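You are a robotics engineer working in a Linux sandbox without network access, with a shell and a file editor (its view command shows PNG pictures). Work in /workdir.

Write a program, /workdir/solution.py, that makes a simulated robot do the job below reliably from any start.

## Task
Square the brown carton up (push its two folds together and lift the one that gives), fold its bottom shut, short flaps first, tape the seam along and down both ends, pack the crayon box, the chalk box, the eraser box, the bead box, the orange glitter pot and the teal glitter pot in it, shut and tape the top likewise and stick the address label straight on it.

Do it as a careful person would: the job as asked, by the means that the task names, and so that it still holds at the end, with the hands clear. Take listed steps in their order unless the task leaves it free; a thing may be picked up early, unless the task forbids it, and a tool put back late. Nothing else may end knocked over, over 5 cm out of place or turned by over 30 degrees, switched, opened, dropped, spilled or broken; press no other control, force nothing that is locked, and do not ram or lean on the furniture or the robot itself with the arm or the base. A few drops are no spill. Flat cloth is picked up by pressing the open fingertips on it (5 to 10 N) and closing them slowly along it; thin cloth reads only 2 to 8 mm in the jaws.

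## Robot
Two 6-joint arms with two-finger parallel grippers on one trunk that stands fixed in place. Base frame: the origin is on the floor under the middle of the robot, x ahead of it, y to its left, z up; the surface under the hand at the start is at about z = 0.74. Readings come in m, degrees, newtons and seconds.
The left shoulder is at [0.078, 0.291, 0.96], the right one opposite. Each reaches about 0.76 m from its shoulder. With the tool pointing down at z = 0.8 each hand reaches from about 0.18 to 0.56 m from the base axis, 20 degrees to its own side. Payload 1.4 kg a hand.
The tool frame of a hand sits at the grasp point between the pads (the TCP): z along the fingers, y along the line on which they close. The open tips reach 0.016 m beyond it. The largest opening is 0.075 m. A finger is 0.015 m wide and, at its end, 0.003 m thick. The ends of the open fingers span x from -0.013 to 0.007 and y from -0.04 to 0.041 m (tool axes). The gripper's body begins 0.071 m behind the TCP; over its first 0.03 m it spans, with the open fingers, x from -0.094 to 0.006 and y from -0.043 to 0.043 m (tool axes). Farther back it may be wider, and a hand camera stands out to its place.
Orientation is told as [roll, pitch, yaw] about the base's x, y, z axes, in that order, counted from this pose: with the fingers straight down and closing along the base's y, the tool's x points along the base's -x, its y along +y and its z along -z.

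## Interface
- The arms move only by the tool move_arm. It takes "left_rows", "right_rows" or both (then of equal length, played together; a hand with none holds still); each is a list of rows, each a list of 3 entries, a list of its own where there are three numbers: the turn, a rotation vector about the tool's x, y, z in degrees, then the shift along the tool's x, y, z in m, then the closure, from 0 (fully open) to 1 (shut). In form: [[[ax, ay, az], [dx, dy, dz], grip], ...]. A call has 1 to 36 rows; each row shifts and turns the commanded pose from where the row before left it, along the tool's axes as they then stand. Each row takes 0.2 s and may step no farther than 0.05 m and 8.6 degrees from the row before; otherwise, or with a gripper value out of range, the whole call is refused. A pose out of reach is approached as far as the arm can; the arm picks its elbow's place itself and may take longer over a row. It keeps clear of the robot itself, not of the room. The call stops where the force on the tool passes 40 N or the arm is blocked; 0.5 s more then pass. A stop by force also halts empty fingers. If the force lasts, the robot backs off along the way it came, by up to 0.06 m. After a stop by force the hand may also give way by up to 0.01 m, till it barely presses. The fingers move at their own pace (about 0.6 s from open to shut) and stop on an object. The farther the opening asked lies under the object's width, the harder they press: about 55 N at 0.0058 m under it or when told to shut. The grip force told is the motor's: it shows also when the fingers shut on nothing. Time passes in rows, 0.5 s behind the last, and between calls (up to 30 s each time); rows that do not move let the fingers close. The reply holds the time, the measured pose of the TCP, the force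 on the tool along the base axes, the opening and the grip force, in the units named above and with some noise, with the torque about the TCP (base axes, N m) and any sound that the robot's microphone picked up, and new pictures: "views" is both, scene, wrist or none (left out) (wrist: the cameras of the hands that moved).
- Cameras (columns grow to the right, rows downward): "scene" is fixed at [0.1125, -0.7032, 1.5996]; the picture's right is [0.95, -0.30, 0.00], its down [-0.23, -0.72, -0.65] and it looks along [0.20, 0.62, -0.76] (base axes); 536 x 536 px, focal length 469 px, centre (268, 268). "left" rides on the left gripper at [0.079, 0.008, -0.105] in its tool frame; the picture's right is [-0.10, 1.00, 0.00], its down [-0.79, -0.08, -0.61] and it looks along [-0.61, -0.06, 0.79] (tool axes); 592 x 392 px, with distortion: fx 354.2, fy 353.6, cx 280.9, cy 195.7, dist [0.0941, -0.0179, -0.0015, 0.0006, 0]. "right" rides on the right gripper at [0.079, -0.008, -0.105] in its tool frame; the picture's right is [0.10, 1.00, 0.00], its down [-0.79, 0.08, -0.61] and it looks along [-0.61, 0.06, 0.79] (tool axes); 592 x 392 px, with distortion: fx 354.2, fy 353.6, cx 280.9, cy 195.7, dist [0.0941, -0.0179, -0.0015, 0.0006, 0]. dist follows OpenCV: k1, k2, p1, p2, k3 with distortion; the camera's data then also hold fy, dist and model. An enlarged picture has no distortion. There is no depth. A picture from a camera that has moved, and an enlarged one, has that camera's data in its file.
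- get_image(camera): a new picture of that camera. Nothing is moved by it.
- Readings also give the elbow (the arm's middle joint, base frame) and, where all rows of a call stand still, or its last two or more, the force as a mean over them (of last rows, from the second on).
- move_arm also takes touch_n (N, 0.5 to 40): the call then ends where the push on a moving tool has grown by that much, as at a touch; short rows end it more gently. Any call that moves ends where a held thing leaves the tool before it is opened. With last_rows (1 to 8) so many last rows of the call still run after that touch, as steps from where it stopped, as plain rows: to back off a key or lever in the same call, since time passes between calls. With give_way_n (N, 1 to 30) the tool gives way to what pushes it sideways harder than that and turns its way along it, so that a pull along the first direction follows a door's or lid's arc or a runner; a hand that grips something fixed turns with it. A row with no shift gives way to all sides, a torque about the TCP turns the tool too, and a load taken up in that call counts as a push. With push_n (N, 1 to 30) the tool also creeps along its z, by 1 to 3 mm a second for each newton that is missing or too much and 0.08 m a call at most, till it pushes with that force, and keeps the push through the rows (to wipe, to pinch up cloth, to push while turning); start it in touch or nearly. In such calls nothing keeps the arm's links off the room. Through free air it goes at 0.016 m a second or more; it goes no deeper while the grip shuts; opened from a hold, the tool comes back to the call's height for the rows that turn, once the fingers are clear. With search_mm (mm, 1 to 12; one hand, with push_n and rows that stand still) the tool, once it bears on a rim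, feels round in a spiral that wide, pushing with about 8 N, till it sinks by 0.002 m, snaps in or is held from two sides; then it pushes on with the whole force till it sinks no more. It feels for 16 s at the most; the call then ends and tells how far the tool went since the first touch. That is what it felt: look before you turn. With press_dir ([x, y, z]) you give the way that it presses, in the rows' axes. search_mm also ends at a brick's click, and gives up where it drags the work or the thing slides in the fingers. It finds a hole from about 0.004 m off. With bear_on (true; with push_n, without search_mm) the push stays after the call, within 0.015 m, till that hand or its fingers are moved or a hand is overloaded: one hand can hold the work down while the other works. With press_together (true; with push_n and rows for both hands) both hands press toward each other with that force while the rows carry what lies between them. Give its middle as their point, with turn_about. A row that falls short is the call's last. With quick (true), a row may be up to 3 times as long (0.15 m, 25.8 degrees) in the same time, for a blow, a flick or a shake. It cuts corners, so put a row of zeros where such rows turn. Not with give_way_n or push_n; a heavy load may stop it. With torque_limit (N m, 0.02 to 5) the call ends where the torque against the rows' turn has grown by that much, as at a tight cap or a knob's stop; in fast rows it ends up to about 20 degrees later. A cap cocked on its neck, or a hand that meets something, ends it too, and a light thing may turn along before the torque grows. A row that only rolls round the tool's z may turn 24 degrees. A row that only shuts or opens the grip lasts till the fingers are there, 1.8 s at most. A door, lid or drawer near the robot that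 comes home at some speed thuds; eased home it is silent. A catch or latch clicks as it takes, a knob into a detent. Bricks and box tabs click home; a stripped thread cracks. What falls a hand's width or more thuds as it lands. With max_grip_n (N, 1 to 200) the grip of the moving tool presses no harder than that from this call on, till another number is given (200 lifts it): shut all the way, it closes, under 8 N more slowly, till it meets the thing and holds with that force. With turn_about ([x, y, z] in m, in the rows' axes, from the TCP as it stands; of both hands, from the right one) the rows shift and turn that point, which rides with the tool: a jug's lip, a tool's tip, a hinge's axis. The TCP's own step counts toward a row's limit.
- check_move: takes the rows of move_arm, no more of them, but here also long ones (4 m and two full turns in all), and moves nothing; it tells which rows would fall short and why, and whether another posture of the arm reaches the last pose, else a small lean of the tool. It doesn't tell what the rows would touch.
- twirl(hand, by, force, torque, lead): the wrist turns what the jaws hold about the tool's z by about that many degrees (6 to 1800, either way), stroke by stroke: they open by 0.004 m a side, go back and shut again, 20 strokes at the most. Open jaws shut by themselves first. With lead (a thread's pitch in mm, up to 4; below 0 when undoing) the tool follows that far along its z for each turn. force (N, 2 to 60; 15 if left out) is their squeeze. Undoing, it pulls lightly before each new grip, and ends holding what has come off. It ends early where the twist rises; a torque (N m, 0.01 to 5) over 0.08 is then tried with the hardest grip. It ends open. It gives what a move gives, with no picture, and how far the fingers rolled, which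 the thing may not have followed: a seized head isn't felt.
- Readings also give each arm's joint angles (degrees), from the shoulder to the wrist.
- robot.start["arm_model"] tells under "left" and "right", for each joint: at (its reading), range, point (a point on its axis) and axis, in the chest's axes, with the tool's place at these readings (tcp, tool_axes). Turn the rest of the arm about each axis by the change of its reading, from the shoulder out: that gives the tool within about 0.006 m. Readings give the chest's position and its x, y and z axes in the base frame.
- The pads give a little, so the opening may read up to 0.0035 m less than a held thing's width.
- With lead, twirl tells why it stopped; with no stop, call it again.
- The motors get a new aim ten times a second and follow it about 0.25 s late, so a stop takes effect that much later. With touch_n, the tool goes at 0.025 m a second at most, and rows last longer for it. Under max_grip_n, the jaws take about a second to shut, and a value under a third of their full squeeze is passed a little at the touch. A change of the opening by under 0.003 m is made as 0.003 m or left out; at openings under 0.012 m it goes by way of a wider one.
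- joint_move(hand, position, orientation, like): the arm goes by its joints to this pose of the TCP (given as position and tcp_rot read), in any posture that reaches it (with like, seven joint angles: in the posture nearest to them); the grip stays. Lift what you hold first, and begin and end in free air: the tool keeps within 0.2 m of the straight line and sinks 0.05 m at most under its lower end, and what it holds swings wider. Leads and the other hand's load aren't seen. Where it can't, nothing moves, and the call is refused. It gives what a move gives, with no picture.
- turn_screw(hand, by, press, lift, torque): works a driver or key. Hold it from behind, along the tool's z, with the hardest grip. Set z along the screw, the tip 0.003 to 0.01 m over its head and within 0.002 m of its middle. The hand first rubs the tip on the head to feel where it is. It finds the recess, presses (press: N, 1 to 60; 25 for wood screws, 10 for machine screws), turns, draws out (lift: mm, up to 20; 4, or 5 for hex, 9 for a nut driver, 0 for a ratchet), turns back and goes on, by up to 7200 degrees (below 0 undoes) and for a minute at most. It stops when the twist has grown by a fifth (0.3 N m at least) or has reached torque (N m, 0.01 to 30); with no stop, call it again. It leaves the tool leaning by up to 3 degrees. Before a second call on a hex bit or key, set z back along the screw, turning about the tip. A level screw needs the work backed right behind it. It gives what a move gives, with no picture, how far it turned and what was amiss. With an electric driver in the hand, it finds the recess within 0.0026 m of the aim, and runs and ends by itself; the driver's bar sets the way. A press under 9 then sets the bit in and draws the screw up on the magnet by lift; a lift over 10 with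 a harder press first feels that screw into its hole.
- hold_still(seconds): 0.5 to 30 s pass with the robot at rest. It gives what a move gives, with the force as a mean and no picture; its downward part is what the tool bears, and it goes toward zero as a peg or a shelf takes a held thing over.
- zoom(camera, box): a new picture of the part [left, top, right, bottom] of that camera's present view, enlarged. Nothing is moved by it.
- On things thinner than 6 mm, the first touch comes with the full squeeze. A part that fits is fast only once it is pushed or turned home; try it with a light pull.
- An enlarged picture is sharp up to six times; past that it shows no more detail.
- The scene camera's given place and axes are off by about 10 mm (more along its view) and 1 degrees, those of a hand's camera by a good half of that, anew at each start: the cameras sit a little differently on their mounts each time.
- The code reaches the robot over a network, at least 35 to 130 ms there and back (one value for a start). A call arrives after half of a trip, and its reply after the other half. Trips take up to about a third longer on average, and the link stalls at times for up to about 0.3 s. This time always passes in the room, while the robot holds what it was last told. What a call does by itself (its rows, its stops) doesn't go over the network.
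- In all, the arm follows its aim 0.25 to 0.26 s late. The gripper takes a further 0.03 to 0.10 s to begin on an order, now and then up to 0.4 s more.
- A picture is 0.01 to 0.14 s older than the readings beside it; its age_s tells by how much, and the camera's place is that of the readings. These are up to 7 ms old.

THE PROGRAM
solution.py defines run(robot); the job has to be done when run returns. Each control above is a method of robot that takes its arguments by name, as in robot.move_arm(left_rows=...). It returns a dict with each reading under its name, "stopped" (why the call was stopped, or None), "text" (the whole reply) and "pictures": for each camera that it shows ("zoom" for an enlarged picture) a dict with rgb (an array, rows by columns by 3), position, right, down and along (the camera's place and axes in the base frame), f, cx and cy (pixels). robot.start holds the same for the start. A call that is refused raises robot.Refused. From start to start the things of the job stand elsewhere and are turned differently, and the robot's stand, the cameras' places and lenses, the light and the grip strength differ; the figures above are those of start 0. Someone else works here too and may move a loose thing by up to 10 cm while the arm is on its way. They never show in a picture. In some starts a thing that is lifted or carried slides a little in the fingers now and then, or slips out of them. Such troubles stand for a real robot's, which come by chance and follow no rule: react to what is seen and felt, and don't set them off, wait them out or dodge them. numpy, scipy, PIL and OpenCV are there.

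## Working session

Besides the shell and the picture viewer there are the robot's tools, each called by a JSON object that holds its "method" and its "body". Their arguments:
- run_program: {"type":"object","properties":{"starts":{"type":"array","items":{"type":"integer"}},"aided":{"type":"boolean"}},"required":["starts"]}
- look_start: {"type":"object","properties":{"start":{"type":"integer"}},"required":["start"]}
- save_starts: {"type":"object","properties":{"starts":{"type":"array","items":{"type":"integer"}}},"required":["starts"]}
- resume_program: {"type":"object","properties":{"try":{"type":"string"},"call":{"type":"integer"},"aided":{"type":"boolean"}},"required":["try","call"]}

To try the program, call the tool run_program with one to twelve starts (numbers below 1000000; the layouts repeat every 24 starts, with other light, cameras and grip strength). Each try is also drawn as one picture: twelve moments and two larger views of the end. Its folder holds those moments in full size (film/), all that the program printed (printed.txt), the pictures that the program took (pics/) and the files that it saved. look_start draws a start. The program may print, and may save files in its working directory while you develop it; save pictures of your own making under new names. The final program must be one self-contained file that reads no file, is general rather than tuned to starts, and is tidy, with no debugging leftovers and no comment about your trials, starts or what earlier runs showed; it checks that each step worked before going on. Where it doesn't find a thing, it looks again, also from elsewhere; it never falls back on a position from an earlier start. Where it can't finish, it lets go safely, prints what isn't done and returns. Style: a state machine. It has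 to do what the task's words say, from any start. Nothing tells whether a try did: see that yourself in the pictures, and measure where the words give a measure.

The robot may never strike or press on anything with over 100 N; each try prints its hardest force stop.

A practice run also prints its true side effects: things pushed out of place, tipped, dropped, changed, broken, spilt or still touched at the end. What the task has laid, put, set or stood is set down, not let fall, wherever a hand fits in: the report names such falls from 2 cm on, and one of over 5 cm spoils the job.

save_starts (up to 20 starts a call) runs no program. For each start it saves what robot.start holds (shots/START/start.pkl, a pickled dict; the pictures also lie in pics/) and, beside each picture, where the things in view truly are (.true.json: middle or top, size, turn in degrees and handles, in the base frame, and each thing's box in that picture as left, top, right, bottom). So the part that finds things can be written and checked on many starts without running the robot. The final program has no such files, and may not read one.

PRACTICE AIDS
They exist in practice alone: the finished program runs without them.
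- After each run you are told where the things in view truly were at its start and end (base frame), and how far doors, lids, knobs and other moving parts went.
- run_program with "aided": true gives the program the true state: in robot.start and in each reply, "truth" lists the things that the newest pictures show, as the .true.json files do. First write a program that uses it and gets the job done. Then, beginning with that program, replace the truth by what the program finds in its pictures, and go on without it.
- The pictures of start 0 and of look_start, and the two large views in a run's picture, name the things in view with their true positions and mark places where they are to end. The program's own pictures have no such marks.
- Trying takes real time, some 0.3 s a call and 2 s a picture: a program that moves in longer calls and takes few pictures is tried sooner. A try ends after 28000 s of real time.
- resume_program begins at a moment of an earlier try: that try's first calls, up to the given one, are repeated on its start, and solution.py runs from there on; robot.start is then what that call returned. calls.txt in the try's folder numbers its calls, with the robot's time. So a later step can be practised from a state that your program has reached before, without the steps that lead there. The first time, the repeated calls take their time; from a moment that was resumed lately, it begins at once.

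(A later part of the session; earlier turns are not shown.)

View /workdir/tmp/m.png

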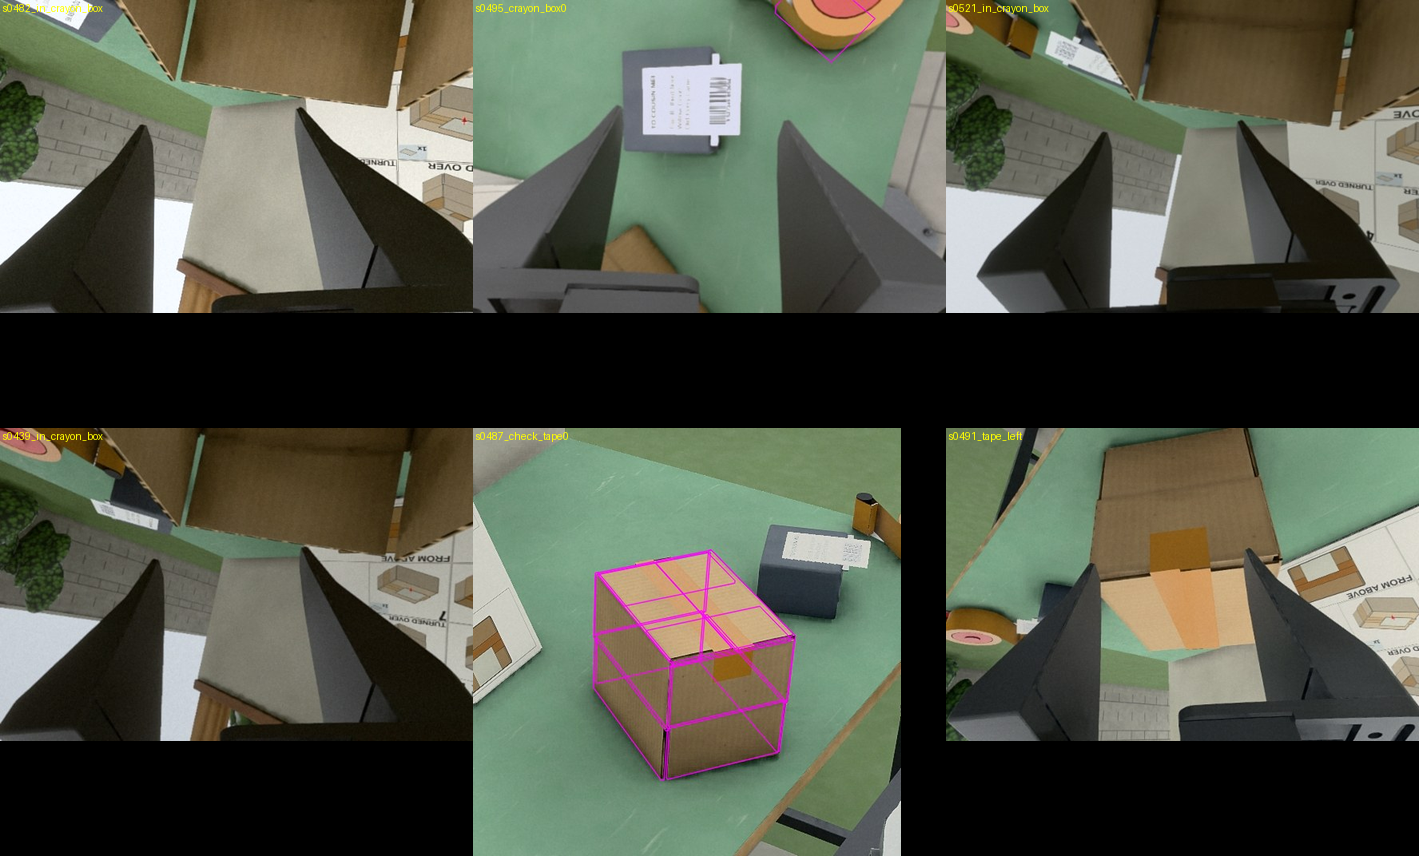

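```bash
cd /workdir; cat src/g4_turn.py; ls runs/147_start135/pics | sed -n 1,400p | grep png | sed -n '/09[0-3]/p' | head; python3 - <<'E'
import re,glob
import numpy as np
rows={}
for f in glob.glob('/workdir/runs/14[07]_*/log.txt'):
    for l in open(f):
        m=re.match(r'\s+#\d+ (.+?) \((-?\d+),(-?\d+)\) (-?\d+) o([\d.]+) c([-\d.]+) s([\d.]+) err \((-?\d+),(-?\d+)\) (-?\d+)( old)?',l)
        if m:
            e=np.hypot(int(m[8]),int(m[9])); rows.setdefault(m[1],[]).append((float(m[5]),float(m[6]),float(m[7]),e,bool(m[11])))
for k,v in rows.items():
    v=np.array(v); ok=v[(v[:,3]<20)&(v[:,2]>.2)]; bad=v[(v[:,3]>60)&(v[:,2]>.2)&(v[:,4]==0)]
    print(k,len(ok),'own',np.percentile(ok[:,0],[0,3,10]).round(2),'con',np.percentile(ok[:,1],[0,3,10]).round(2),'| bad',len(bad),[tuple(b[:3]) for b in bad[np.argsort(-bad[:,0]*bad[:,1])[:3]].tolist()])
E
cd runs; python3 ../dev/mont.py ../tmp/m.png 3 0.8 147_start{73,76,83,89,90,98}/s*_inside.jpg
```

```text
# ---------------------------------------------------------------- tipping the carton over

AXLE = vec(-.06, 0, -.008)


def postures(carton):
    """The carton with its bottom taped: on its open flaps, on its end and on its bottom."""
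    x, y, yaw = *carton.pose.p[:2], heading(carton.pose.R[:, 1]) - 90
    on_end = level(x, y, TABLE + END, yaw) @ Pose(np.zeros(3), rot(Y, -90))
    return standing(x, y, yaw, upper=SHUT), Carton(on_end, 90.0, OPEN, SHUT), standing(x, y, yaw, lower=SHUT)


def tip_over(body, carton):
    """Two fingertips on the long walls make an axle. Lifted by it the carton swings onto its end."""
    ground = level(*carton.pose.p[:2], TABLE, carton.pose.yaw)
    inward, start = ground.R[:, 1], ground.local(carton.pose @ AXLE)
    top = vec(-.015, 0, np.linalg.norm(carton.pose.local(corners_of(carton.hull))[:, ::2] - AXLE[::2], axis=1).max() + .035)
    end = vec(0, 0, LONG / 2 - AXLE[0] + .002)
    axles = ground @ np.vstack([np.linspace(start, top, 9), np.linspace(top, end, 6)])
    sweep = block(ground, (-.3, -WALL, 0), (.2, WALL, .3))
    ways, keys = {}, [0, 8, 9, 14]
    for hand in HANDS:
        points = axles + SIDE[hand] * (WALL + .001) * inward
        rooms = body.rooms(hand, points[keys], [TABLE_TOP] + body.surroundings, [[sweep]] * len(keys))
        turning = Slerp(keys, Rotation.from_matrix(smoothest(rooms - 6)))
        ways[hand] = [tip_at(point, turning(k).as_matrix()) for k, point in enumerate(points)]
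        body.approach(hand, ways[hand][0].shifted(.022 * SIDE[hand] * inward), 1, 0)
    body.move(ways["left"][0], ways["right"][0], speed=.04)
    body.clamp(ways["left"], ways["right"], 12)
    body.move(*([FREE, body.arms[hand].aimed.shifted(.025 * SIDE[hand] * inward)] for hand in HANDS), speed=.06)
090_right.png
093_right.png
gun 163 own [0.7  0.78 0.81] con [1.12 1.34 1.37] | bad 1 [(0.0, 0.05, 0.29)]
feeder 34 own [0.94 0.96 0.96] con [1.28 1.57 1.63] | bad 5 [(0.91, 0.89, 0.78), (0.2, 0.21, 0.41), (0.09, 0.18, 1.0)]
crayon box 56 own [0.36 0.4  0.42] con [1.28 1.35 1.4 ] | bad 80 [(0.32, 1.2, 0.44), (0.32, 1.19, 0.5), (0.31, 1.2, 0.41)]
chalk box 44 own [0.26 0.3  0.32] con [1.12 1.13 1.19] | bad 32 [(0.02, 1.21, 0.87), (0.02, 1.2, 0.89), (0.02, 0.94, 0.53)]
eraser box 67 own [0.32 0.34 0.37] con [0.65 1.15 1.44] | bad 29 [(0.04, 1.25, 0.58), (0.04, 1.25, 0.62), (0.03, 1.18, 1.0)]
bead box 50 own [0.29 0.31 0.35] con [0.85 1.24 1.43] | bad 3 [(0.01, 0.1, 1.0), (0.0, 0.0, 1.0), (0.0, 0.02, 1.0)]
orange glitter pot 54 own [0.36 0.42 0.43] con [0.88 1.19 1.47] | bad 0 []
teal glitter pot 44 own [0.44 0.44 0.52] con [1.24 1.24 1.46] | bad 2 [(0.0, 0.18, 1.0), (0.0, 0.22, 1.0)]Traceback (most recent call last):
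  File "<stdin>", line 11, in <module>
    return _quantile_unchecked(
        a, q, axis, out, overwrite_input, method, keepdims, weights)
    return _ureduce(a,
                    func=_quantile_ureduce_func,
    ...<5 lines>...
                    overwrite_input=overwrite_input,
                    method=method)
    r = func(a, **kwargs)
    result = _quantile(arr,
                       quantiles=q,
    ...<2 lines>...
                       out=out,
                       weights=wgt)
    slices_having_nans = np.isnan(arr[-1, ...])
                                  ~~~^^^^^^^^^
IndexError: index -1 is out of bounds for axis 0 with size 0
```

View /workdir/tmp/m.png

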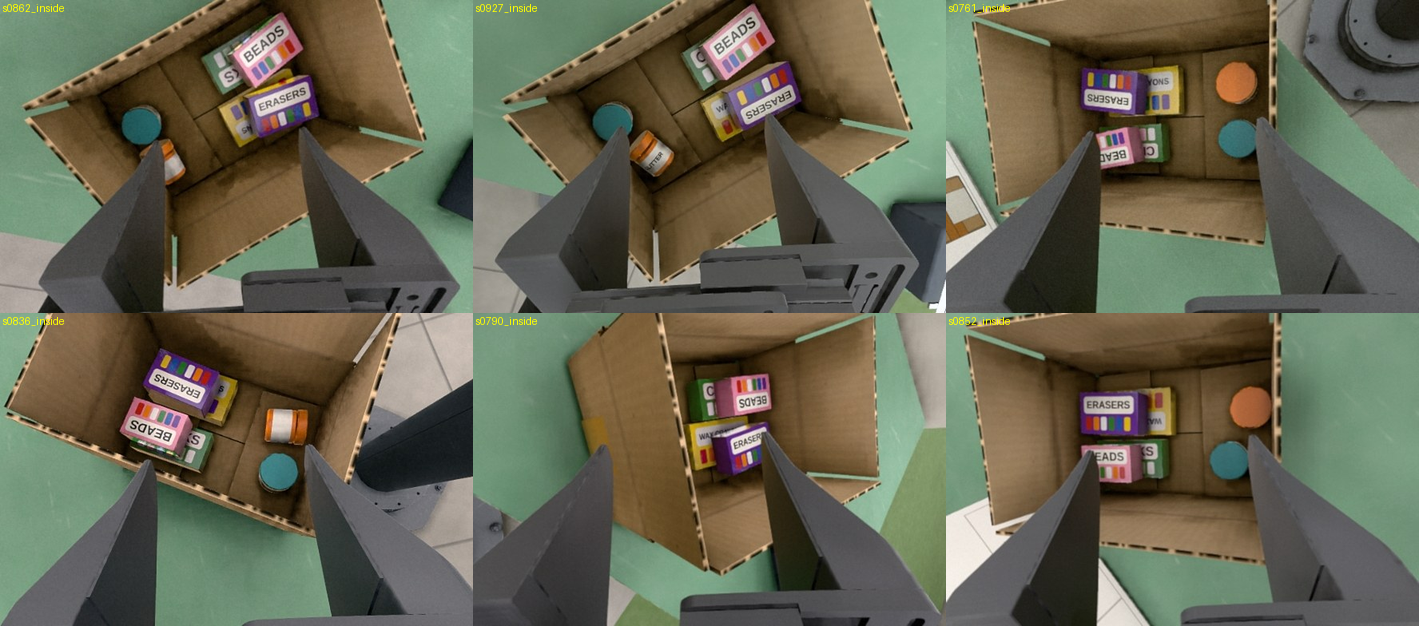

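```bash
cd /workdir; for n in 73 76 83 89 90 98; do echo "-- $n"; grep -A14 "grip orange glitter pot True" runs/147_start$n/log.txt | grep "  in (\| in l\|let go\|       orange" | tail -4 | cut -c1-130;  grep -A16 "grip teal glitter pot True" runs/147_start$n/log.txt | grep "  in (\| in l\|let go\|       orange" | tail -4| cut -c1-130; done; cd runs; python3 ../dev/mont.py ../tmp/m.png 4 0.7 147_start{73,76,89,83}/s*_in_orange*.jpg 147_start{73,76,89,83}/s*_in_teal*.jpg
```

```text
-- 73
#794 in l (-74,-19,19) e(2,0,2) r1 f(-1,-1,0) w37 T(476,-57,788) -39  Kb:90 Fb:90 Rb:90 Kw:92 Rw:88 in (478,-60,748) 140.0
#798 let go l (-81,-22,-7) e(-2,0,0) r1 f(-1,-1,-3) w51 T(476,-57,788) -39  Kb:90 Fb:90 Rb:90 Kw:92 Rw:88 in (478,-60,748) 140.0
   #802 carton (473,-58,788) -40 th90 (-1,1,2,2) o0.77 c1.69 s1.00 |  in (478,-60,748) 140.0
       orange glitter pot (-77,-19,-20) 88 0
  in (-75,23,-10) room 9 tilted 6 up [-0.006 -0.003  0.   ] over 0 yaw -4 (-1,7,-100)
#827 in l (-67,9,31) e(8,-4,16) r2 f(-1,1,-6) w37 T(476,-57,787) -39  Kb:90 Rb:90 Kw:92 Rw:88 in (478,-60,748) 140.0
#831 let go l (-75,25,1) e(3,3,10) r1 f(-1,-1,-8) w51 T(476,-57,788) -39  Kb:90 Fb:90 Rb:90 Kw:92 Rw:88 in (478,-60,748) 140.0
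   #859 carton (473,-57,788) -40 th90 (2,1,1,2) o0.77 c1.68 s1.00 |  in (478,-60,748) 140.0
-- 76
#858 in l (-72,-15,18) e(-4,-1,0) r0 f(-1,0,1) w37 T(468,-50,787) -38  Kb:90 Fb:90 Rb:90 Kw:93 Rw:87 in (470,-53,748) 141.0
#862 let go l (-70,-23,-5) e(1,0,1) r0 f(-2,-1,-1) w51 T(468,-50,787) -38  Kb:90 Fb:90 Rb:90 Kw:93 Rw:87 in (470,-53,748) 141.0
   #866 carton (469,-50,788) -38 th90 (-1,1,0,1) o0.79 c1.70 s1.00 |  in (468,-51,748) 141.0
       orange glitter pot (-71,-24,-20) 8 0
  in (-76,24,-9) room 10 tilted 6 up [-0.006 -0.003  0.004] over 0 yaw -4 (-1,7,-100)
#892 in l (-66,11,27) e(1,-2,12) r2 f(-2,1,-3) w37 T(466,-48,787) -38  Kb:90 Rb:90 Kw:93 Rw:87 in (468,-51,748) 141.0
#896 let go l (-73,30,2) e(0,6,10) r1 f(-1,-1,-6) w51 T(466,-48,788) -38  Kb:90 Fb:90 Rb:90 Kw:93 Rw:87 in (468,-51,748) 141.0
   #924 carton (469,-50,788) -39 th90 (0,1,0,2) o0.75 c1.65 s1.00 |  in (468,-51,748) 141.0
-- 83
#693 in l (-79,-21,19) e(-2,-2,4) r0 f(-1,0,0) w37 T(486,-51,788) -38  Kb:90 Fb:90 Rb:90 Kw:92 Rw:88 in (486,-53,748) 141.0
#697 let go l (-78,-30,-6) e(2,-2,3) r0 f(-1,0,-2) w51 T(486,-51,788) -38  Kb:90 Fb:90 Rb:90 Kw:92 Rw:88 in (486,-53,748) 141.0
   #701 carton (478,-51,788) -38 th90 (0,2,3,0) o0.79 c1.69 s1.00 |  in (484,-51,748) 142.0
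       orange glitter pot (-69,-22,-20) -49 0
  in (-65,24,-1) room 9 tilted 15 up [ 0.003 -0.003  0.008] over 0 yaw 11 (24,7,-97)
#726 in l (-60,6,28) e(-3,-1,4) r1 f(-1,1,-2) w37 T(483,-49,787) -38  Kb:90 Rb:90 Kw:92 Rw:88 in (484,-51,748) 142.0
#730 let go l (-69,19,-2) e(0,0,-2) r1 f(0,1,3) w51 T(483,-49,788) -38  Kb:90 Fb:90 Rb:90 Kw:92 Rw:88 in (484,-51,748) 142.0
   #758 carton (478,-51,788) -38 th90 (1,2,3,0) o0.77 c1.67 s1.00 |  in (484,-51,748) 142.0
-- 89
  in (-67,-21,-6) room 12 tilted 6 up [0.003 0.006 0.008] over 0 yaw 12 (0,-7,-100)
#768 in l (-69,-14,18) e(-2,7,-1) r1 f(-1,-2,0) w36 T(468,-47,787) -35  Kb:90 Fb:90 Rb:90 Kw:92 Rw:88 in (470,-50,748) 144.0
#772 let go l (-71,-26,-4) e(-1,-3,2) r0 f(-1,-2,0) w50 T(468,-47,787) -35  Kb:90 Fb:90 Rb:90 Kw:92 Rw:88 in (470,-50,748) 144.0
       orange glitter pot (-64,-25,-22) -77 88
  in (-67,24,-8) room 11 tilted 6 up [ 0.003 -0.003  0.004] over 0 yaw -12 (0,7,-100)
#801 in l (-68,20,17) e(-2,5,0) r0 f(-1,-1,0) w37 T(468,-47,788) -35  Kb:90 Fb:90 Rb:90 Kw:92 Rw:88 in (470,-50,748) 144.0
#805 let go l (-69,23,-6) e(-1,3,1) r0 f(-1,-1,0) w52 T(468,-47,788) -35  Kb:90 Fb:90 Rb:90 Kw:92 Rw:88 in (470,-50,748) 144.0
   #833 carton (465,-50,788) -36 th90 (5,0,5,0) o0.92 c1.62 s1.00 |  in (470,-50,748) 144.0
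-- 90
#721 in l (-70,-20,19) e(-4,2,2) r0 f(-1,-1,0) w37 T(477,-61,787) -35  Kb:90 Fb:90 Rb:90 Kw:92 Rw:88 in (479,-63,748) 143.0
#725 let go l (-69,-26,-5) e(0,-1,2) r0 f(-2,-1,0) w52 T(477,-61,787) -35  Kb:90 Fb:90 Rb:90 Kw:92 Rw:88 in (479,-63,748) 143.0
   #729 carton (479,-62,788) -36 th90 (1,2,3,1) o0.78 c1.69 s1.00 |  in (478,-62,748) 144.0
       orange glitter pot (-81,-29,-20) 64 0
  in (-73,24,-11) room 9 tilted 6 up [-0.003 -0.003  0.   ] over 0 yaw -8 (-1,7,-100)
#755 in l (-77,24,3) e(-9,2,-10) r1 f(-1,0,0) w37 T(476,-59,788) -35  Kb:90 Fb:90 Rb:90 Kw:92 Rw:88 in (478,-62,748) 144.0
#759 let go l (-73,26,-15) e(-6,1,-4) r1 f(-1,0,-1) w51 T(476,-59,788) -35  Kb:90 Fb:90 Rb:90 Kw:92 Rw:88 in (478,-62,748) 144.0
   #787 carton (479,-61,788) -37 th90 (-2,3,3,1) o0.75 c1.66 s1.00 |  in (477,-61,748) 144.0
-- 98
#785 in l (-67,-16,18) e(6,0,1) r1 f(-1,-1,-2) w37 T(479,-53,788) -38  Kb:90 Fb:90 Rb:90 Kw:92 Rw:88 in (481,-56,748) 141.0
#789 let go l (-77,-22,-10) e(-1,0,-4) r1 f(1,-1,0) w52 T(479,-53,788) -38  Kb:90 Fb:90 Rb:90 Kw:92 Rw:88 in (481,-56,748) 141.0
   #793 carton (476,-55,788) -40 th90 (1,3,3,0) o0.92 c1.88 s1.00 |  in (481,-56,748) 141.0
       orange glitter pot (-71,-18,-20) -67 0
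  in (-73,23,-7) room 12 tilted 6 up [-0.003 -0.003  0.004] over 0 yaw -12 (0,7,-100)
#817 in l (-67,14,21) e(4,-2,3) r1 f(0,1,-3) w37 T(479,-53,788) -38  Kb:90 Fb:90 Rb:90 Kw:92 Rw:88 in (481,-56,748) 141.0
#821 let go l (-64,24,5) e(10,2,11) r2 f(0,1,-5) w51 T(479,-53,788) -38  Kb:90 Fb:90 Rb:90 Kw:92 Rw:88 in (481,-56,748) 141.0
   #849 carton (476,-54,788) -40 th90 (1,3,3,-1) o0.91 c1.87 s1.00 |  in (481,-56,748) 141.0
```

View /workdir/tmp/m.png

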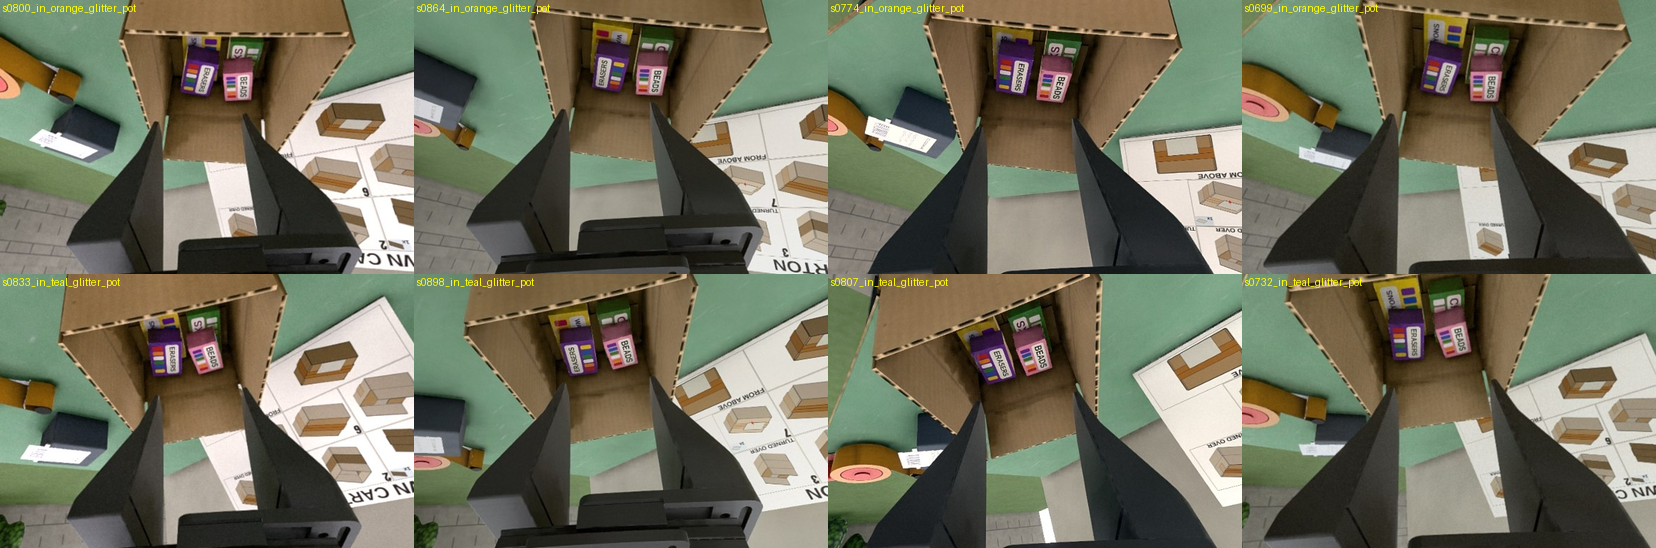

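```bash
cd /workdir; ls runs/147_start135/pics | wc -l; ls runs/147_start135/pics | sed -n '60,75p' | tr '\n' ' '; echo; cat dev/tp.py | head -20; W=110 bash dev/r.sh 147_start87 | grep -n "== tape\|TROUBLE" | head; awk '/== tape/{c++} c==1' runs/147_start87/log.txt | grep -v "heard: rip" | cut -c1-120 | head -50
```

```text
206
082_right.png 086_right.json 086_right.png 090_right.json 090_right.png 093_right.json 093_right.png 097_right.json 097_right.png 100_zoom.json 100_zoom.png 101_zoom.json 101_zoom.png 102_zoom.json 102_zoom.png 103_zoom.json 
import re,sys
# dev/tp.py RUNDIR [n-th taping ...]: one line per taping: call goal(z,pushx,pushz)>roller
out=[];cur=None
for l in open('runs/%s/log.txt'%sys.argv[1]):
    if l.startswith('== tape'): cur=[l.strip()]; out.append(cur)
    elif l.startswith('=='): cur=None
    elif cur is not None:
        m=re.match(r'  #(\d+) \((.*?)\) \((.*?)\) trim \((.*?)\)',l)
        if m: g=m[2].split(','); r=m[3].split(','); t=m[4].split(','); cur.append('%s,%s f%s,%s t%s>(%s,%s)'%(g[0],g[1],g[3],g[4],t[2],r[0],r[2]))
        elif 'heard' in l: cur.append('*'+l.split('heard:')[1].strip().upper())
for k,c in enumerate(out):
    if len(sys.argv)<3 or str(k) in sys.argv[2:]: print('  '.join(c)); print()
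120:== tape #297 t542 wall 729
156:TROUBLE tape the roller does not get over the edge @tape:3076>begin:1894
166:== tape #392 t715 wall 953
204:TROUBLE tape the roller does not get over the edge @tape:3076>begin:1894
214:== tape #495 t906 wall 1193
227:TROUBLE tape the tape does not unwind @tape:3076>begin:1886
236:== tape #570 t1076 wall 1386
274:TROUBLE tape the roller does not get over the edge @tape:3076>begin:1894
284:== tape #671 t1267 wall 1602
== tape #297 t542 wall 729
   #301 gun (357,-633) 20 o0.85 c1.43 s0.39 err (-7,-4) 0
#308 t561 gun r (310,-667,745) e(-1,1,1) r(0,0,0) f(2,-1,-5) w22 F7 L(25,-8,-17)
   #310 carton (483,-46,861) -35 th90 (90,90,91,90) o0.92 c1.88 s0.78 |  Kb:90 Fb:90 Lb:90 Kw:92 Lw:88 in (490,-47,901) 
  #319 (-121,-42,-15,3,0) (-114,-1,-46) trim (0,0,11)
  #320 (-114,-42,-15,5,0) (-113,-2,-41) trim (0,2,10)
  #321 (-114,-31,-15,5,0) (-113,-1,-35) trim (0,2,12)
  #322 (-114,-22,-15,5,0) (-112,0,-25) trim (0,3,13)
  #323 (-114,-15,-15,5,0) (-112,0,-14) trim (0,3,13)
  #324 (-112,-11,-15,2,0) (-112,0,-10) trim (0,3,12)
  #325 (-112,-8,-15,2,0) (-112,1,-9) trim (0,2,13)
  #326 (-112,-5,-15,2,0) (-112,0,-5) trim (0,2,13)
  #327 (-112,-2,-15,2,0) (-112,1,0) trim (0,2,11)
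  #328 (-112,1,-15,2,0) (-110,1,4) trim (0,1,9)
  #329 (-107,4,-15,2,-1) (-112,3,-9) trim (4,-1,8)
  #330 (-112,3,-15,2,0) (-110,0,4) trim (4,-1,7)
  #331 (-107,4,-15,2,-1) (-110,-5,7) trim (0,2,0)
  #332 (-107,7,-15,3,-1) (-112,-6,6) trim (1,6,2)
  #333 (-109,6,-15,3,-2) (-114,-1,0) trim (2,6,4)
  #334 (-112,7,-15,2,0) (-110,4,5) trim (2,4,5)
  #335 (-107,5,-15,4,-2) (-109,0,8) trim (0,4,-1)
  #336 (-106,8,-15,4,-2) (-109,0,8) trim (1,4,1)
  #337 (-106,8,-15,4,-2) (-109,-1,8) trim (0,4,1)
  #338 (-106,8,-15,5,-2) (-109,-1,8) trim (0,5,1)
  #339 (-106,8,-15,5,-3) (-109,0,9) trim (0,5,0)
  #340 (-106,9,-15,6,-3) (-109,0,9) trim (0,5,1)
  #341 (-106,9,-15,6,-3) (-109,-1,9) trim (0,5,1)
  #342 (-106,9,-15,6,-3) (-109,0,9) trim (0,5,1)
  #343 (-106,9,-15,6,-3) (-109,-1,9) trim (0,6,1)
  #344 (-106,9,-15,6,-4) (-109,-1,9) trim (0,6,1)
  #345 (-106,9,-15,6,-4) (-109,0,9) trim (1,6,1)
  #346 (-106,9,-15,6,-4) (-109,0,9) trim (1,6,1)
  #347 (-106,9,-15,6,-4) (-109,0,9) trim (1,7,1)
  #348 (-106,9,-15,6,-4) (-109,0,10) trim (1,7,1)
#348 t607 trouble l (435,-9,918) e(4,-6,8) r(-2,-2,0) f(0,0,-15) w70 F16 L(14,9,-10) | r (651,-141,1103) e(4,2,1) r(1,-1
   #349 trouble T(490,-48,861) -36  Kb:90 Fb:90 Lb:90 Kw:92 Lw:88 in (488,-46,901) -35.0
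TROUBLE tape the roller does not get over the edge @tape:3076>begin:1894
  #350 t616 move_arm !!  heard: snap
   #358 gun (364,-634) 19 o0.82 c1.39 s0.32 err (-6,-2) 0
== review #364 t640 wall 873
   #373 carton (480,-45,861) -35 th90 (87,86,91,93) o0.95 c1.87 s2.85 |  Kb:90 Fb:90 Lb:90 Rb:90 Kw:92 Lw:88 in (488,-46
== check_tape #373 t662 wall 901
   #374 carton (480,-45,861) -35 th90 (90,90,90,90) o0.96 c1.94 s1.00 |  in (488,-46,901) -35.0
  tape seen [0.05 0.07 1.  ]
   #392 carton (480,-45,861) -35 th90 (87,86,90,92) o0.95 c1.87 s2.84 |  Kb:90 Fb:90 Lb:90 Rb:90 Kw:92 Lw:88 in (488,-46
== centre #392 t715 wall 953
```

```bash
cd /workdir; python3 - <<'E'
import re,glob
for d in sorted(glob.glob('runs/147_*')):
    cur=None; out=[]
    for l in open(d+'/log.txt'):
        if l.startswith('== tape'): cur=[]; out.append(cur)
        elif l.startswith('=='): cur=None
        elif cur is not None:
            m=re.match(r'  #(\d+) \((.*?)\) \((.*?)\) trim \((.*?)\)',l)
            if m:
                g=m[2].split(','); r=m[3].split(',')
                if g[2]=='-15' and g[3]!='5' or g[2]=='-15' and g[4]!='0': cur.append('%s%s,%s'%('*' if g[4]!='0' else '',int(r[0])+100,r[2]))
                elif g[4]=='-6' and not any(c.startswith('>') for c in cur[:-1]): cur.append('>%s,%s'%(int(r[0])+100,r[2]))
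                elif g[4]=='-6' and g[0]=='45': cur.append('lid z %s'%r[2])
            elif 'TROUBLE' in l: cur.append('FAIL')
    for c in out:
        if len(c)>18: c=c[:15]+['..']+c[-3:]
        print(d[-3:],' '.join(c[:1]+c[2:]))
E
cd runs; python3 ../dev/mont.py ../tmp/m.png 3 0.9 147_start87/s0349_trouble.jpg $(ls 147_start73/s*_trouble.jpg | sed -n 2p) $(ls 147_start98/s*_trouble.jpg | head -1)
```

```text
t73 -17,-44 -14,-8 -13,-4 -9,0 -9,1 -8,2 3,7 >19,7 >19,7 lid z 7
t73 -17,-49 -15,-9 -15,-7 -15,-2 -13,4 *-15,-2 -15,-4 -14,2 *-15,-7 -15,-6 -10,7 *-11,7 *-12,6 *-13,7 .. *-15,4 *-15,4 FAIL
t73 -17,-46 -16,-9 -16,-5 -16,-2 -13,5 *-15,2 *-15,2 *-16,-2 -16,-4 -14,3 *-16,0 -12,6 *-12,7 *-13,7 .. *-13,8 *-13,8 FAIL
t73 -18,-49 -15,-5 -12,-1 -10,1 -10,1 -10,1 7,7 >24,7 >23,7 lid z 6
t76 -21,-40 -15,-2 -15,-2 -14,-1 -14,-1 1,6 >14,5 >15,5 lid z 5
t76 -21,-45 -18,-6 -12,1 -2,6 >10,6 >12,6 lid z 7
t79 -13,-47 -8,-5 -4,2 -4,2 -2,3 -1,4 13,6 >27,6 >27,6 lid z 7
t79 -12,-44 -9,-8 -9,-6 -4,2 -4,2 -3,3 -2,5 *23,9 >32,9 >31,8 lid z 8
t79 -12,-47 -10,-7 -7,-3 -6,-1 -3,3 -1,5 *6,9 >30,8 >27,7 lid z 7
t79 -10,-54 -4,-5 0,0 14,3 >29,2 >29,2 lid z 3
t79 
t83 -22,-48 -18,-5 -18,-4 -13,-1 -12,1 -6,5 *26,6 >30,7 >30,7 lid z 9
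t83 -20,-54 -9,2 -4,4 7,4 >22,4 >22,4 lid z 5
t87 -14,-46 -12,-9 -12,-5 -12,0 -10,4 *-12,-9 -10,4 *-10,7 *-12,6 *-14,0 -10,5 *-9,8 *-9,8 *-9,8 .. *-9,9 *-9,10 FAIL
t87 -13,-48 -11,-7 -11,-2 -11,-1 -11,1 -10,3 -6,8 *-7,8 *-8,7 *-8,7 *-8,7 *-8,7 *-9,7 *-9,7 .. *-8,9 *-7,9 FAIL
t87 -13,-43
t87 -16,-52 -14,-11 -15,-4 -15,-3 -14,4 *-14,-12 -14,-12 -13,4 *-15,-10 -14,-7 -9,10 *-9,10 *-10,10 *-10,10 .. *-11,10 *-11,10 FAIL
t87 
t89 -16,-48 -14,-8 -7,2 -4,4 *27,6 >32,6 >32,6 lid z 8
t89 -19,-42 -17,-10 -15,-3 -11,1 -10,3 5,8 >17,8 >18,8 lid z 9
t90 -15,-50 -13,-9 -13,-8 -8,-1 -3,4 *29,7 >36,7 >35,7 lid z 7
t90 -15,-54 -13,-10 -8,-1 -7,0 -7,1 6,7 >31,7 >30,7 lid z 6
t92 -21,-44 -18,-9 -14,-2 -14,-2 -11,2 1,5 >15,6 >14,6 lid z 8
t95 -19,-46 -18,-7 -17,-5 -12,1 -12,1 -10,4 -6,6 *25,8 >31,7 >31,7 lid z 7
t98 -16,-41 -14,-6 -12,-4 -8,3 -6,5 *-8,3 *-9,2 *-10,2 *-10,2 *-10,2 *-10,2 *-10,2 *-10,2 *-10,2 .. *-10,2 *-10,2 FAIL
t98 -14,-36 -11,-3 -11,-2 -11,-2 -10,-1 -7,3 -4,7 *-2,9 *12,10 >27,10 >25,10 lid z 10
t98 -16,-38 -14,-6 -7,3 -8,3 -8,3 -8,3 -5,5 *20,9 >29,7 >28,7 lid z 6
```

View /workdir/tmp/m.png

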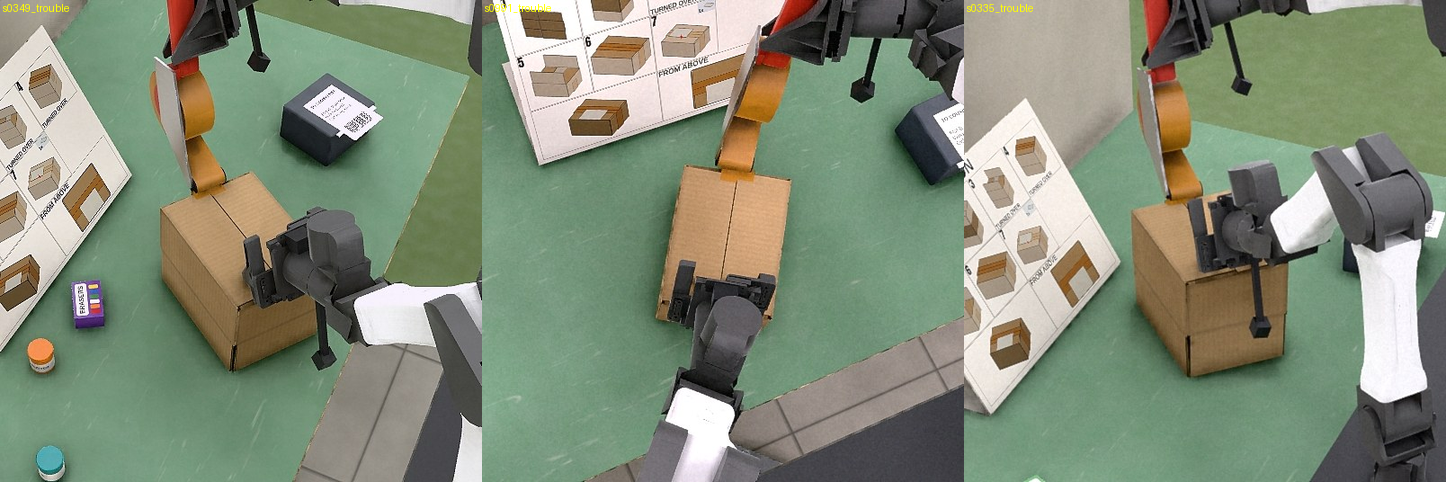

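```bash
cd /workdir; diff tmp/src_before_144/g3_tape.py src/g3_tape.py | grep "^<" | cut -c1-150; python3 - <<'E'
import re,glob
for d in sorted(glob.glob('runs/140_*')):
    cur=None; out=[]
    for l in open(d+'/log.txt'):
        if l.startswith('== tape'): cur=[]; out.append(cur)
        elif l.startswith('=='): cur=None
        elif cur is not None:
            m=re.match(r'  #(\d+) \((.*?)\) \((.*?)\) trim \((.*?)\)',l)
            if m:
                g=m[2].split(','); r=m[3].split(',')
                if g[2]=='-15' and g[3]!='5' or g[2]=='-15' and g[4]!='0': cur.append('%s%s,%s'%('*' if g[4]!='0' else '',int(r[0])+100,r[2]))
                elif g[4]=='-6' and not any(c.startswith('>') for c in cur[:-1]): cur.append('>%s,%s'%(int(r[0])+100,r[2]))
            elif 'TROUBLE' in l: cur.append('FAIL')
            elif 'snap' in l: cur.append('SNAP')
    for c in out:
        if len(c)>18: c=c[:15]+['..']+c[-3:]
        print(d[-3:],' '.join(c[:1]+c[2:]))
E
grep -h "trouble l" runs/147_start87/log.txt | cut -d'|' -f2 | head -3; grep -n "snap" runs/147_*/log.txt | wc -l;  grep -c "== tape" runs/147_*/log.txt | awk -F: '{s+=$2} END {print s}'; grep -h "tape seen" runs/147_*/log.txt | tr -d '\n'
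```

```text
< END, LEG = LONG / 2 + SKIN, .042
<     places = [place for place in places if on_table(place @ vec((-.03, -.02, 0), (.05, .03, 0), (.06, -.04, 0))).min() > .005]
<     best = np.argmax(np.minimum(1000 * gaps, 30) + np.minimum(rooms, 20) - 30 * ((gaps < .008) | (rooms < 6)))
<     log("  gun rest", places[best].p, round(places[best].yaw), round(1000 * gaps[best]), round(rooms[best]))
<         for step in range(20):
<             if z < .004:
<                 self.roll(wall, .003 * step - .011, -15, 2)
<                 self.roll(x + .003, z, -15, 2, -1)
t73 -15,-53 -10,-2 -10,-2 -10,-2 -10,-2 -1,7 *36,7 >42,6 >42,7 SNAP
t73 -14,-45 -13,-9 -12,-6 -7,3 -6,5 *-6,6 *-6,6 *-6,6 *-6,7 *-5,7 *-5,7 *-5,7 *-5,7 *-4,8 .. >27,9 >26,8 SNAP
t76 -16,-44 -14,-9 -13,-5 -9,-1 -6,4 *24,7 >30,6 >29,6 SNAP
t83 -19,-28 -12,-3 -12,-2 -12,-2 -12,-2 0,8 >17,5 >18,5 SNAP
t87 -14,-49 -13,-5 -13,-3 -13,0 -12,2 -8,7 *-9,8 *-10,7 *-10,7 *-11,7 *-11,7 *-13,2 5,27 >22,15 >22,15 SNAP
t87 -13,-54 -5,7 *-8,3 -6,4 *-9,2 -2,9 *28,12 >34,11 >34,11 SNAP
t88 -16,-48 -14,-7 -13,-3 -10,1 -9,3 -9,3 -8,4 4,9 >19,7 >18,7 SNAP
t88 -20,-39 -17,-9 -17,-5 -12,2 -12,2 -9,6 *15,9 >22,8 >23,8 SNAP
t89 -15,-48 -12,-4 -12,-4 -11,-3 -8,0 -7,3 -3,6 *27,9 >32,8 >33,8 SNAP
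t89 -18,-48 -17,-9 -14,-3 -11,1 -10,1 -8,4 4,8 >18,7 >18,7 SNAP
t92 -20,-46 -11,2 -10,3 -10,3 -10,3 -10,3 -10,3 -10,3 5,17 >12,9 >11,9 SNAP
t94 -26,-42 -18,-5 -6,1 4,1 >12,2 >15,3 SNAP
t94 -20,-46 -19,-9 -13,-2 -12,-1 -11,1 2,5 >18,6 >20,6 SNAP
t95 -18,-47 -15,-8 -16,-6 -9,4 *-9,6 *-9,5 *-9,6 *-9,5 *-9,5 *-10,5 *-9,5 *-9,6 *-10,5 *-10,5 .. >-15,-33 FAIL SNAP
t95 -18,-45 -17,-10 -16,-2 -14,2 -13,3 -11,5 *-10,5 *-10,5 *-10,5 *-10,5 *-9,5 *-9,5 *-9,5 *-9,5 .. FAIL SNAP FAIL
t95 FAIL
 r (651,-141,1103) e(4,2,1) r(1,-1,0) f(-6,2,-5) w22 F12 L(-10,3,10)
 r (649,-140,1102) e(4,2,0) r(1,-1,0) f(-5,3,-6) w22 F11 L(-7,1,-2)
 r (659,-141,1074) e(3,0,-12) r(0,2,-1) f(-4,3,1) w22 F9 L(-18,-9,10)
30
27
  tape seen [1. 1. 1.]  tape seen [0.05 0.53 1.  ]  tape seen [0.05 0.2  1.  ]  tape seen [1. 1. 1.]  tape seen [1. 1. 1.]  tape seen [1. 1. 1.]  tape seen [0.08 1.   1.  ]  tape seen [0.05 1.   1.  ]  tape seen [0.05 1.   1.  ]  tape seen [0.05 1.   1.  ]  tape seen [1. 1. 1.]  tape seen [1. 1. 1.]  tape seen [0.05 0.07 1.  ]  tape seen [0.05 0.   1.  ]  tape seen [0.05 0.07 1.  ]  tape seen [0.05 0.   1.  ]  tape seen [1. 1. 1.]  tape seen [1. 1. 1.]  tape seen [1. 1. 1.]  tape seen [1. 1. 1.]  tape seen [1. 1. 1.]  tape seen [1. 1. 1.]  tape seen [0.05 0.07 1.  ]  tape seen [0.98 1.   1.  ]  tape seen [1. 1. 1.]
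```

```bash
cd /workdir; awk '/== label/{c=1} c' runs/147_start98/log.txt | cut -c1-190 | head -22; for n in 73 76 83 89 90; do echo "-- $n"; awk '/== label/{c=1} c' runs/147_start$n/log.txt | grep "label\|stroke\|!!" | grep -v "^==" | cut -c1-100 | tr '\n' ';' | sed 's/  */ /g'; echo; done; cd runs; python3 ../dev/mont.py ../tmp/m.png 4 0.8 147_start98/s*label_*.jpg 147_start90/s*label_*.jpg
```

```text
== label #1019 t1992 wall 2394
   #1021 feeder (279,-344) 9 o0.98 c1.64 s0.99 err (-2,3) 0
  label (np.float64(185.6357970980667), (80, 1), (0, 38), (0, 40, 20))
    label taken (6,-15,97) yaw -18.3 tilt 52
== stick_label #1032 t2017 wall 2420
    label laid (13,1,28) yaw 4.7 tilt 13
   #1038 label (10,-4,0) 38.2 o0.78 c1.02 s0.94
#1043 t2035 trouble l (-74,583,937) e(-2,-1,3) r(0,0,0) f(1,0,-1) w75 F2 L(10,-9,10) | r (432,-67,921) e(-3,1,-2) r(-3,-3,2) f(5,4,0) w0 F4 L(10,-1,-16)
   #1044 trouble T(483,-55,787) -34  Fb:90 Rb:90 Kt:90 Ft:90 Lt:90 Rt:90 Kw:92 Rw:88 in (485,-56,748) 145.0
TROUBLE stick_label the right arm cannot reach @stick_label:3187>correct:2280>lower:2273>move:717>in_joints:388
== stick_label #1047 t2041 wall 2463
#1047 t2041 trouble l (-74,583,937) e(-2,-1,3) r(0,0,0) f(1,0,-1) w75 F2 L(10,-9,10) | r (133,-604,939) e(2,1,5) r(-1,0,-1) f(-2,0,-2) w0 F7 L(10,-9,10)
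   #1048 trouble   in (485,-56,748) 145.0
TROUBLE stick_label the right arm cannot reach @stick_label:3179>bring:2265>travel:928
== stick_label #1050 t2043 wall 2466
#1050 t2043 trouble l (-74,583,937) e(-3,-1,3) r(0,0,0) f(1,0,-1) w75 F2 L(10,-9,10) | r (133,-603,940) e(1,1,6) r(-1,0,0) f(-2,0,-3) w0 F7 L(10,-9,10)
   #1051 trouble   in (485,-56,748) 145.0
TROUBLE stick_label the right arm cannot reach @stick_label:3179>bring:2265>travel:928
== stick_label #1053 t2044 wall 2469
#1053 t2044 trouble l (-74,583,937) e(-3,0,3) r(1,0,0) f(1,0,-1) w75 F1 L(10,-9,10) | r (133,-604,940) e(1,1,6) r(-1,0,0) f(-2,0,-3) w0 F6 L(10,-9,10)
   #1054 trouble   in (485,-56,748) 145.0
TROUBLE stick_label the right arm cannot reach @stick_label:3179>bring:2265>travel:928
-- 73
 label (np.float64(50.32825476405905), (-50, 1), (40, 20), (180, 40, 0)); label taken (-18,-3,74) yaw -12.7 tilt 42; label laid (4,-4,27) yaw -0.2 tilt 30; #1242 label (0,-2,0) 1.1 o0.93 c1.49 s0.97; #1255 label (-3,-3,0) 0.5 o0.95 c1.52 s1.00; stroke (-52,0,1); stroke (-56,-24,0); stroke (-49,26,1); label smoothed (6,5,-2) yaw -0.2 tilt 0; #1280 label (-3,-3,0) 0.3 o0.95 c1.52 s1.00;
-- 76
 label (np.float64(71.71403712255511), (40, -1), (10, 38), (0, 30, 0)); label taken (-14,-15,86) yaw 2.5 tilt 58; label laid (3,1,24) yaw 2.6 tilt 28; #1099 label (-1,1,0) 2.6 o0.94 c1.51 s0.97; #1111 label (-3,2,0) 2.2 o0.95 c1.52 s1.00; stroke (-55,-5,1); stroke (-59,-29,0); stroke (-53,20,1); label smoothed (-5,2,-2) yaw 1.9 tilt 0; #1134 label (-3,2,0) 2.6 o0.95 c1.52 s1.00;
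-- 83
 label (np.float64(23.818805816966112), (-50, 1), (30, 10), (180, 40, 0)); label taken (-14,-8,74) yaw -8.8 tilt 34; label laid (5,-7,26) yaw -1.2 tilt 30; #934 label (4,-6,0) -0.9 o0.93 c1.53 s0.98; #947 label (3,-4,0) -0.5 o0.97 c1.55 s1.00; stroke (-31,5,-2); stroke (-30,-18,-2); stroke (-16,30,-3); label smoothed (4,2,-1) yaw -1.0 tilt 0; #970 label (2,-3,0) -1.0 o0.97 c1.55 s1.00;
-- 89
 label (np.float64(52.93236816761661), (-50, 1), (40, 30), (180, 40, 0)); label taken (-16,8,71) yaw -10.8 tilt 45; label laid (15,1,26) yaw 7.3 tilt 28; #1017 label (9,-6,0) 8.6 o0.93 c1.60 s0.99; #1025 label (-3,1,0) 0.1 o0.93 c1.62 s0.99; #1038 label (-3,5,0) 0.2 o0.96 c1.65 s1.00; stroke (-64,5,-1); stroke (-60,-23,-2); stroke (-56,30,-1); label smoothed (5,-6,-2) yaw -0.3 tilt 0; #1063 label (-4,7,0) 0.5 o0.95 c1.64 s1.00;
-- 90
 label (np.float64(70.88460912406103), (90, 1), (0, 38), (0, 20, 20)); label taken (-1,-5,100) yaw -14.0 tilt 35; label laid (9,0,24) yaw 4.4 tilt 18; #973 label (4,1,0) -4.0 o0.91 c1.15 s0.97; #986 label (5,-6,0) -7.6 o0.93 c1.57 s1.00; stroke (-58,3,2); stroke (-63,-20,2); stroke (-57,31,2); label smoothed (2,-8,-2) yaw -7.5 tilt 0; #1011 label (5,-5,0) -7.3 o0.93 c1.55 s1.00;
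```

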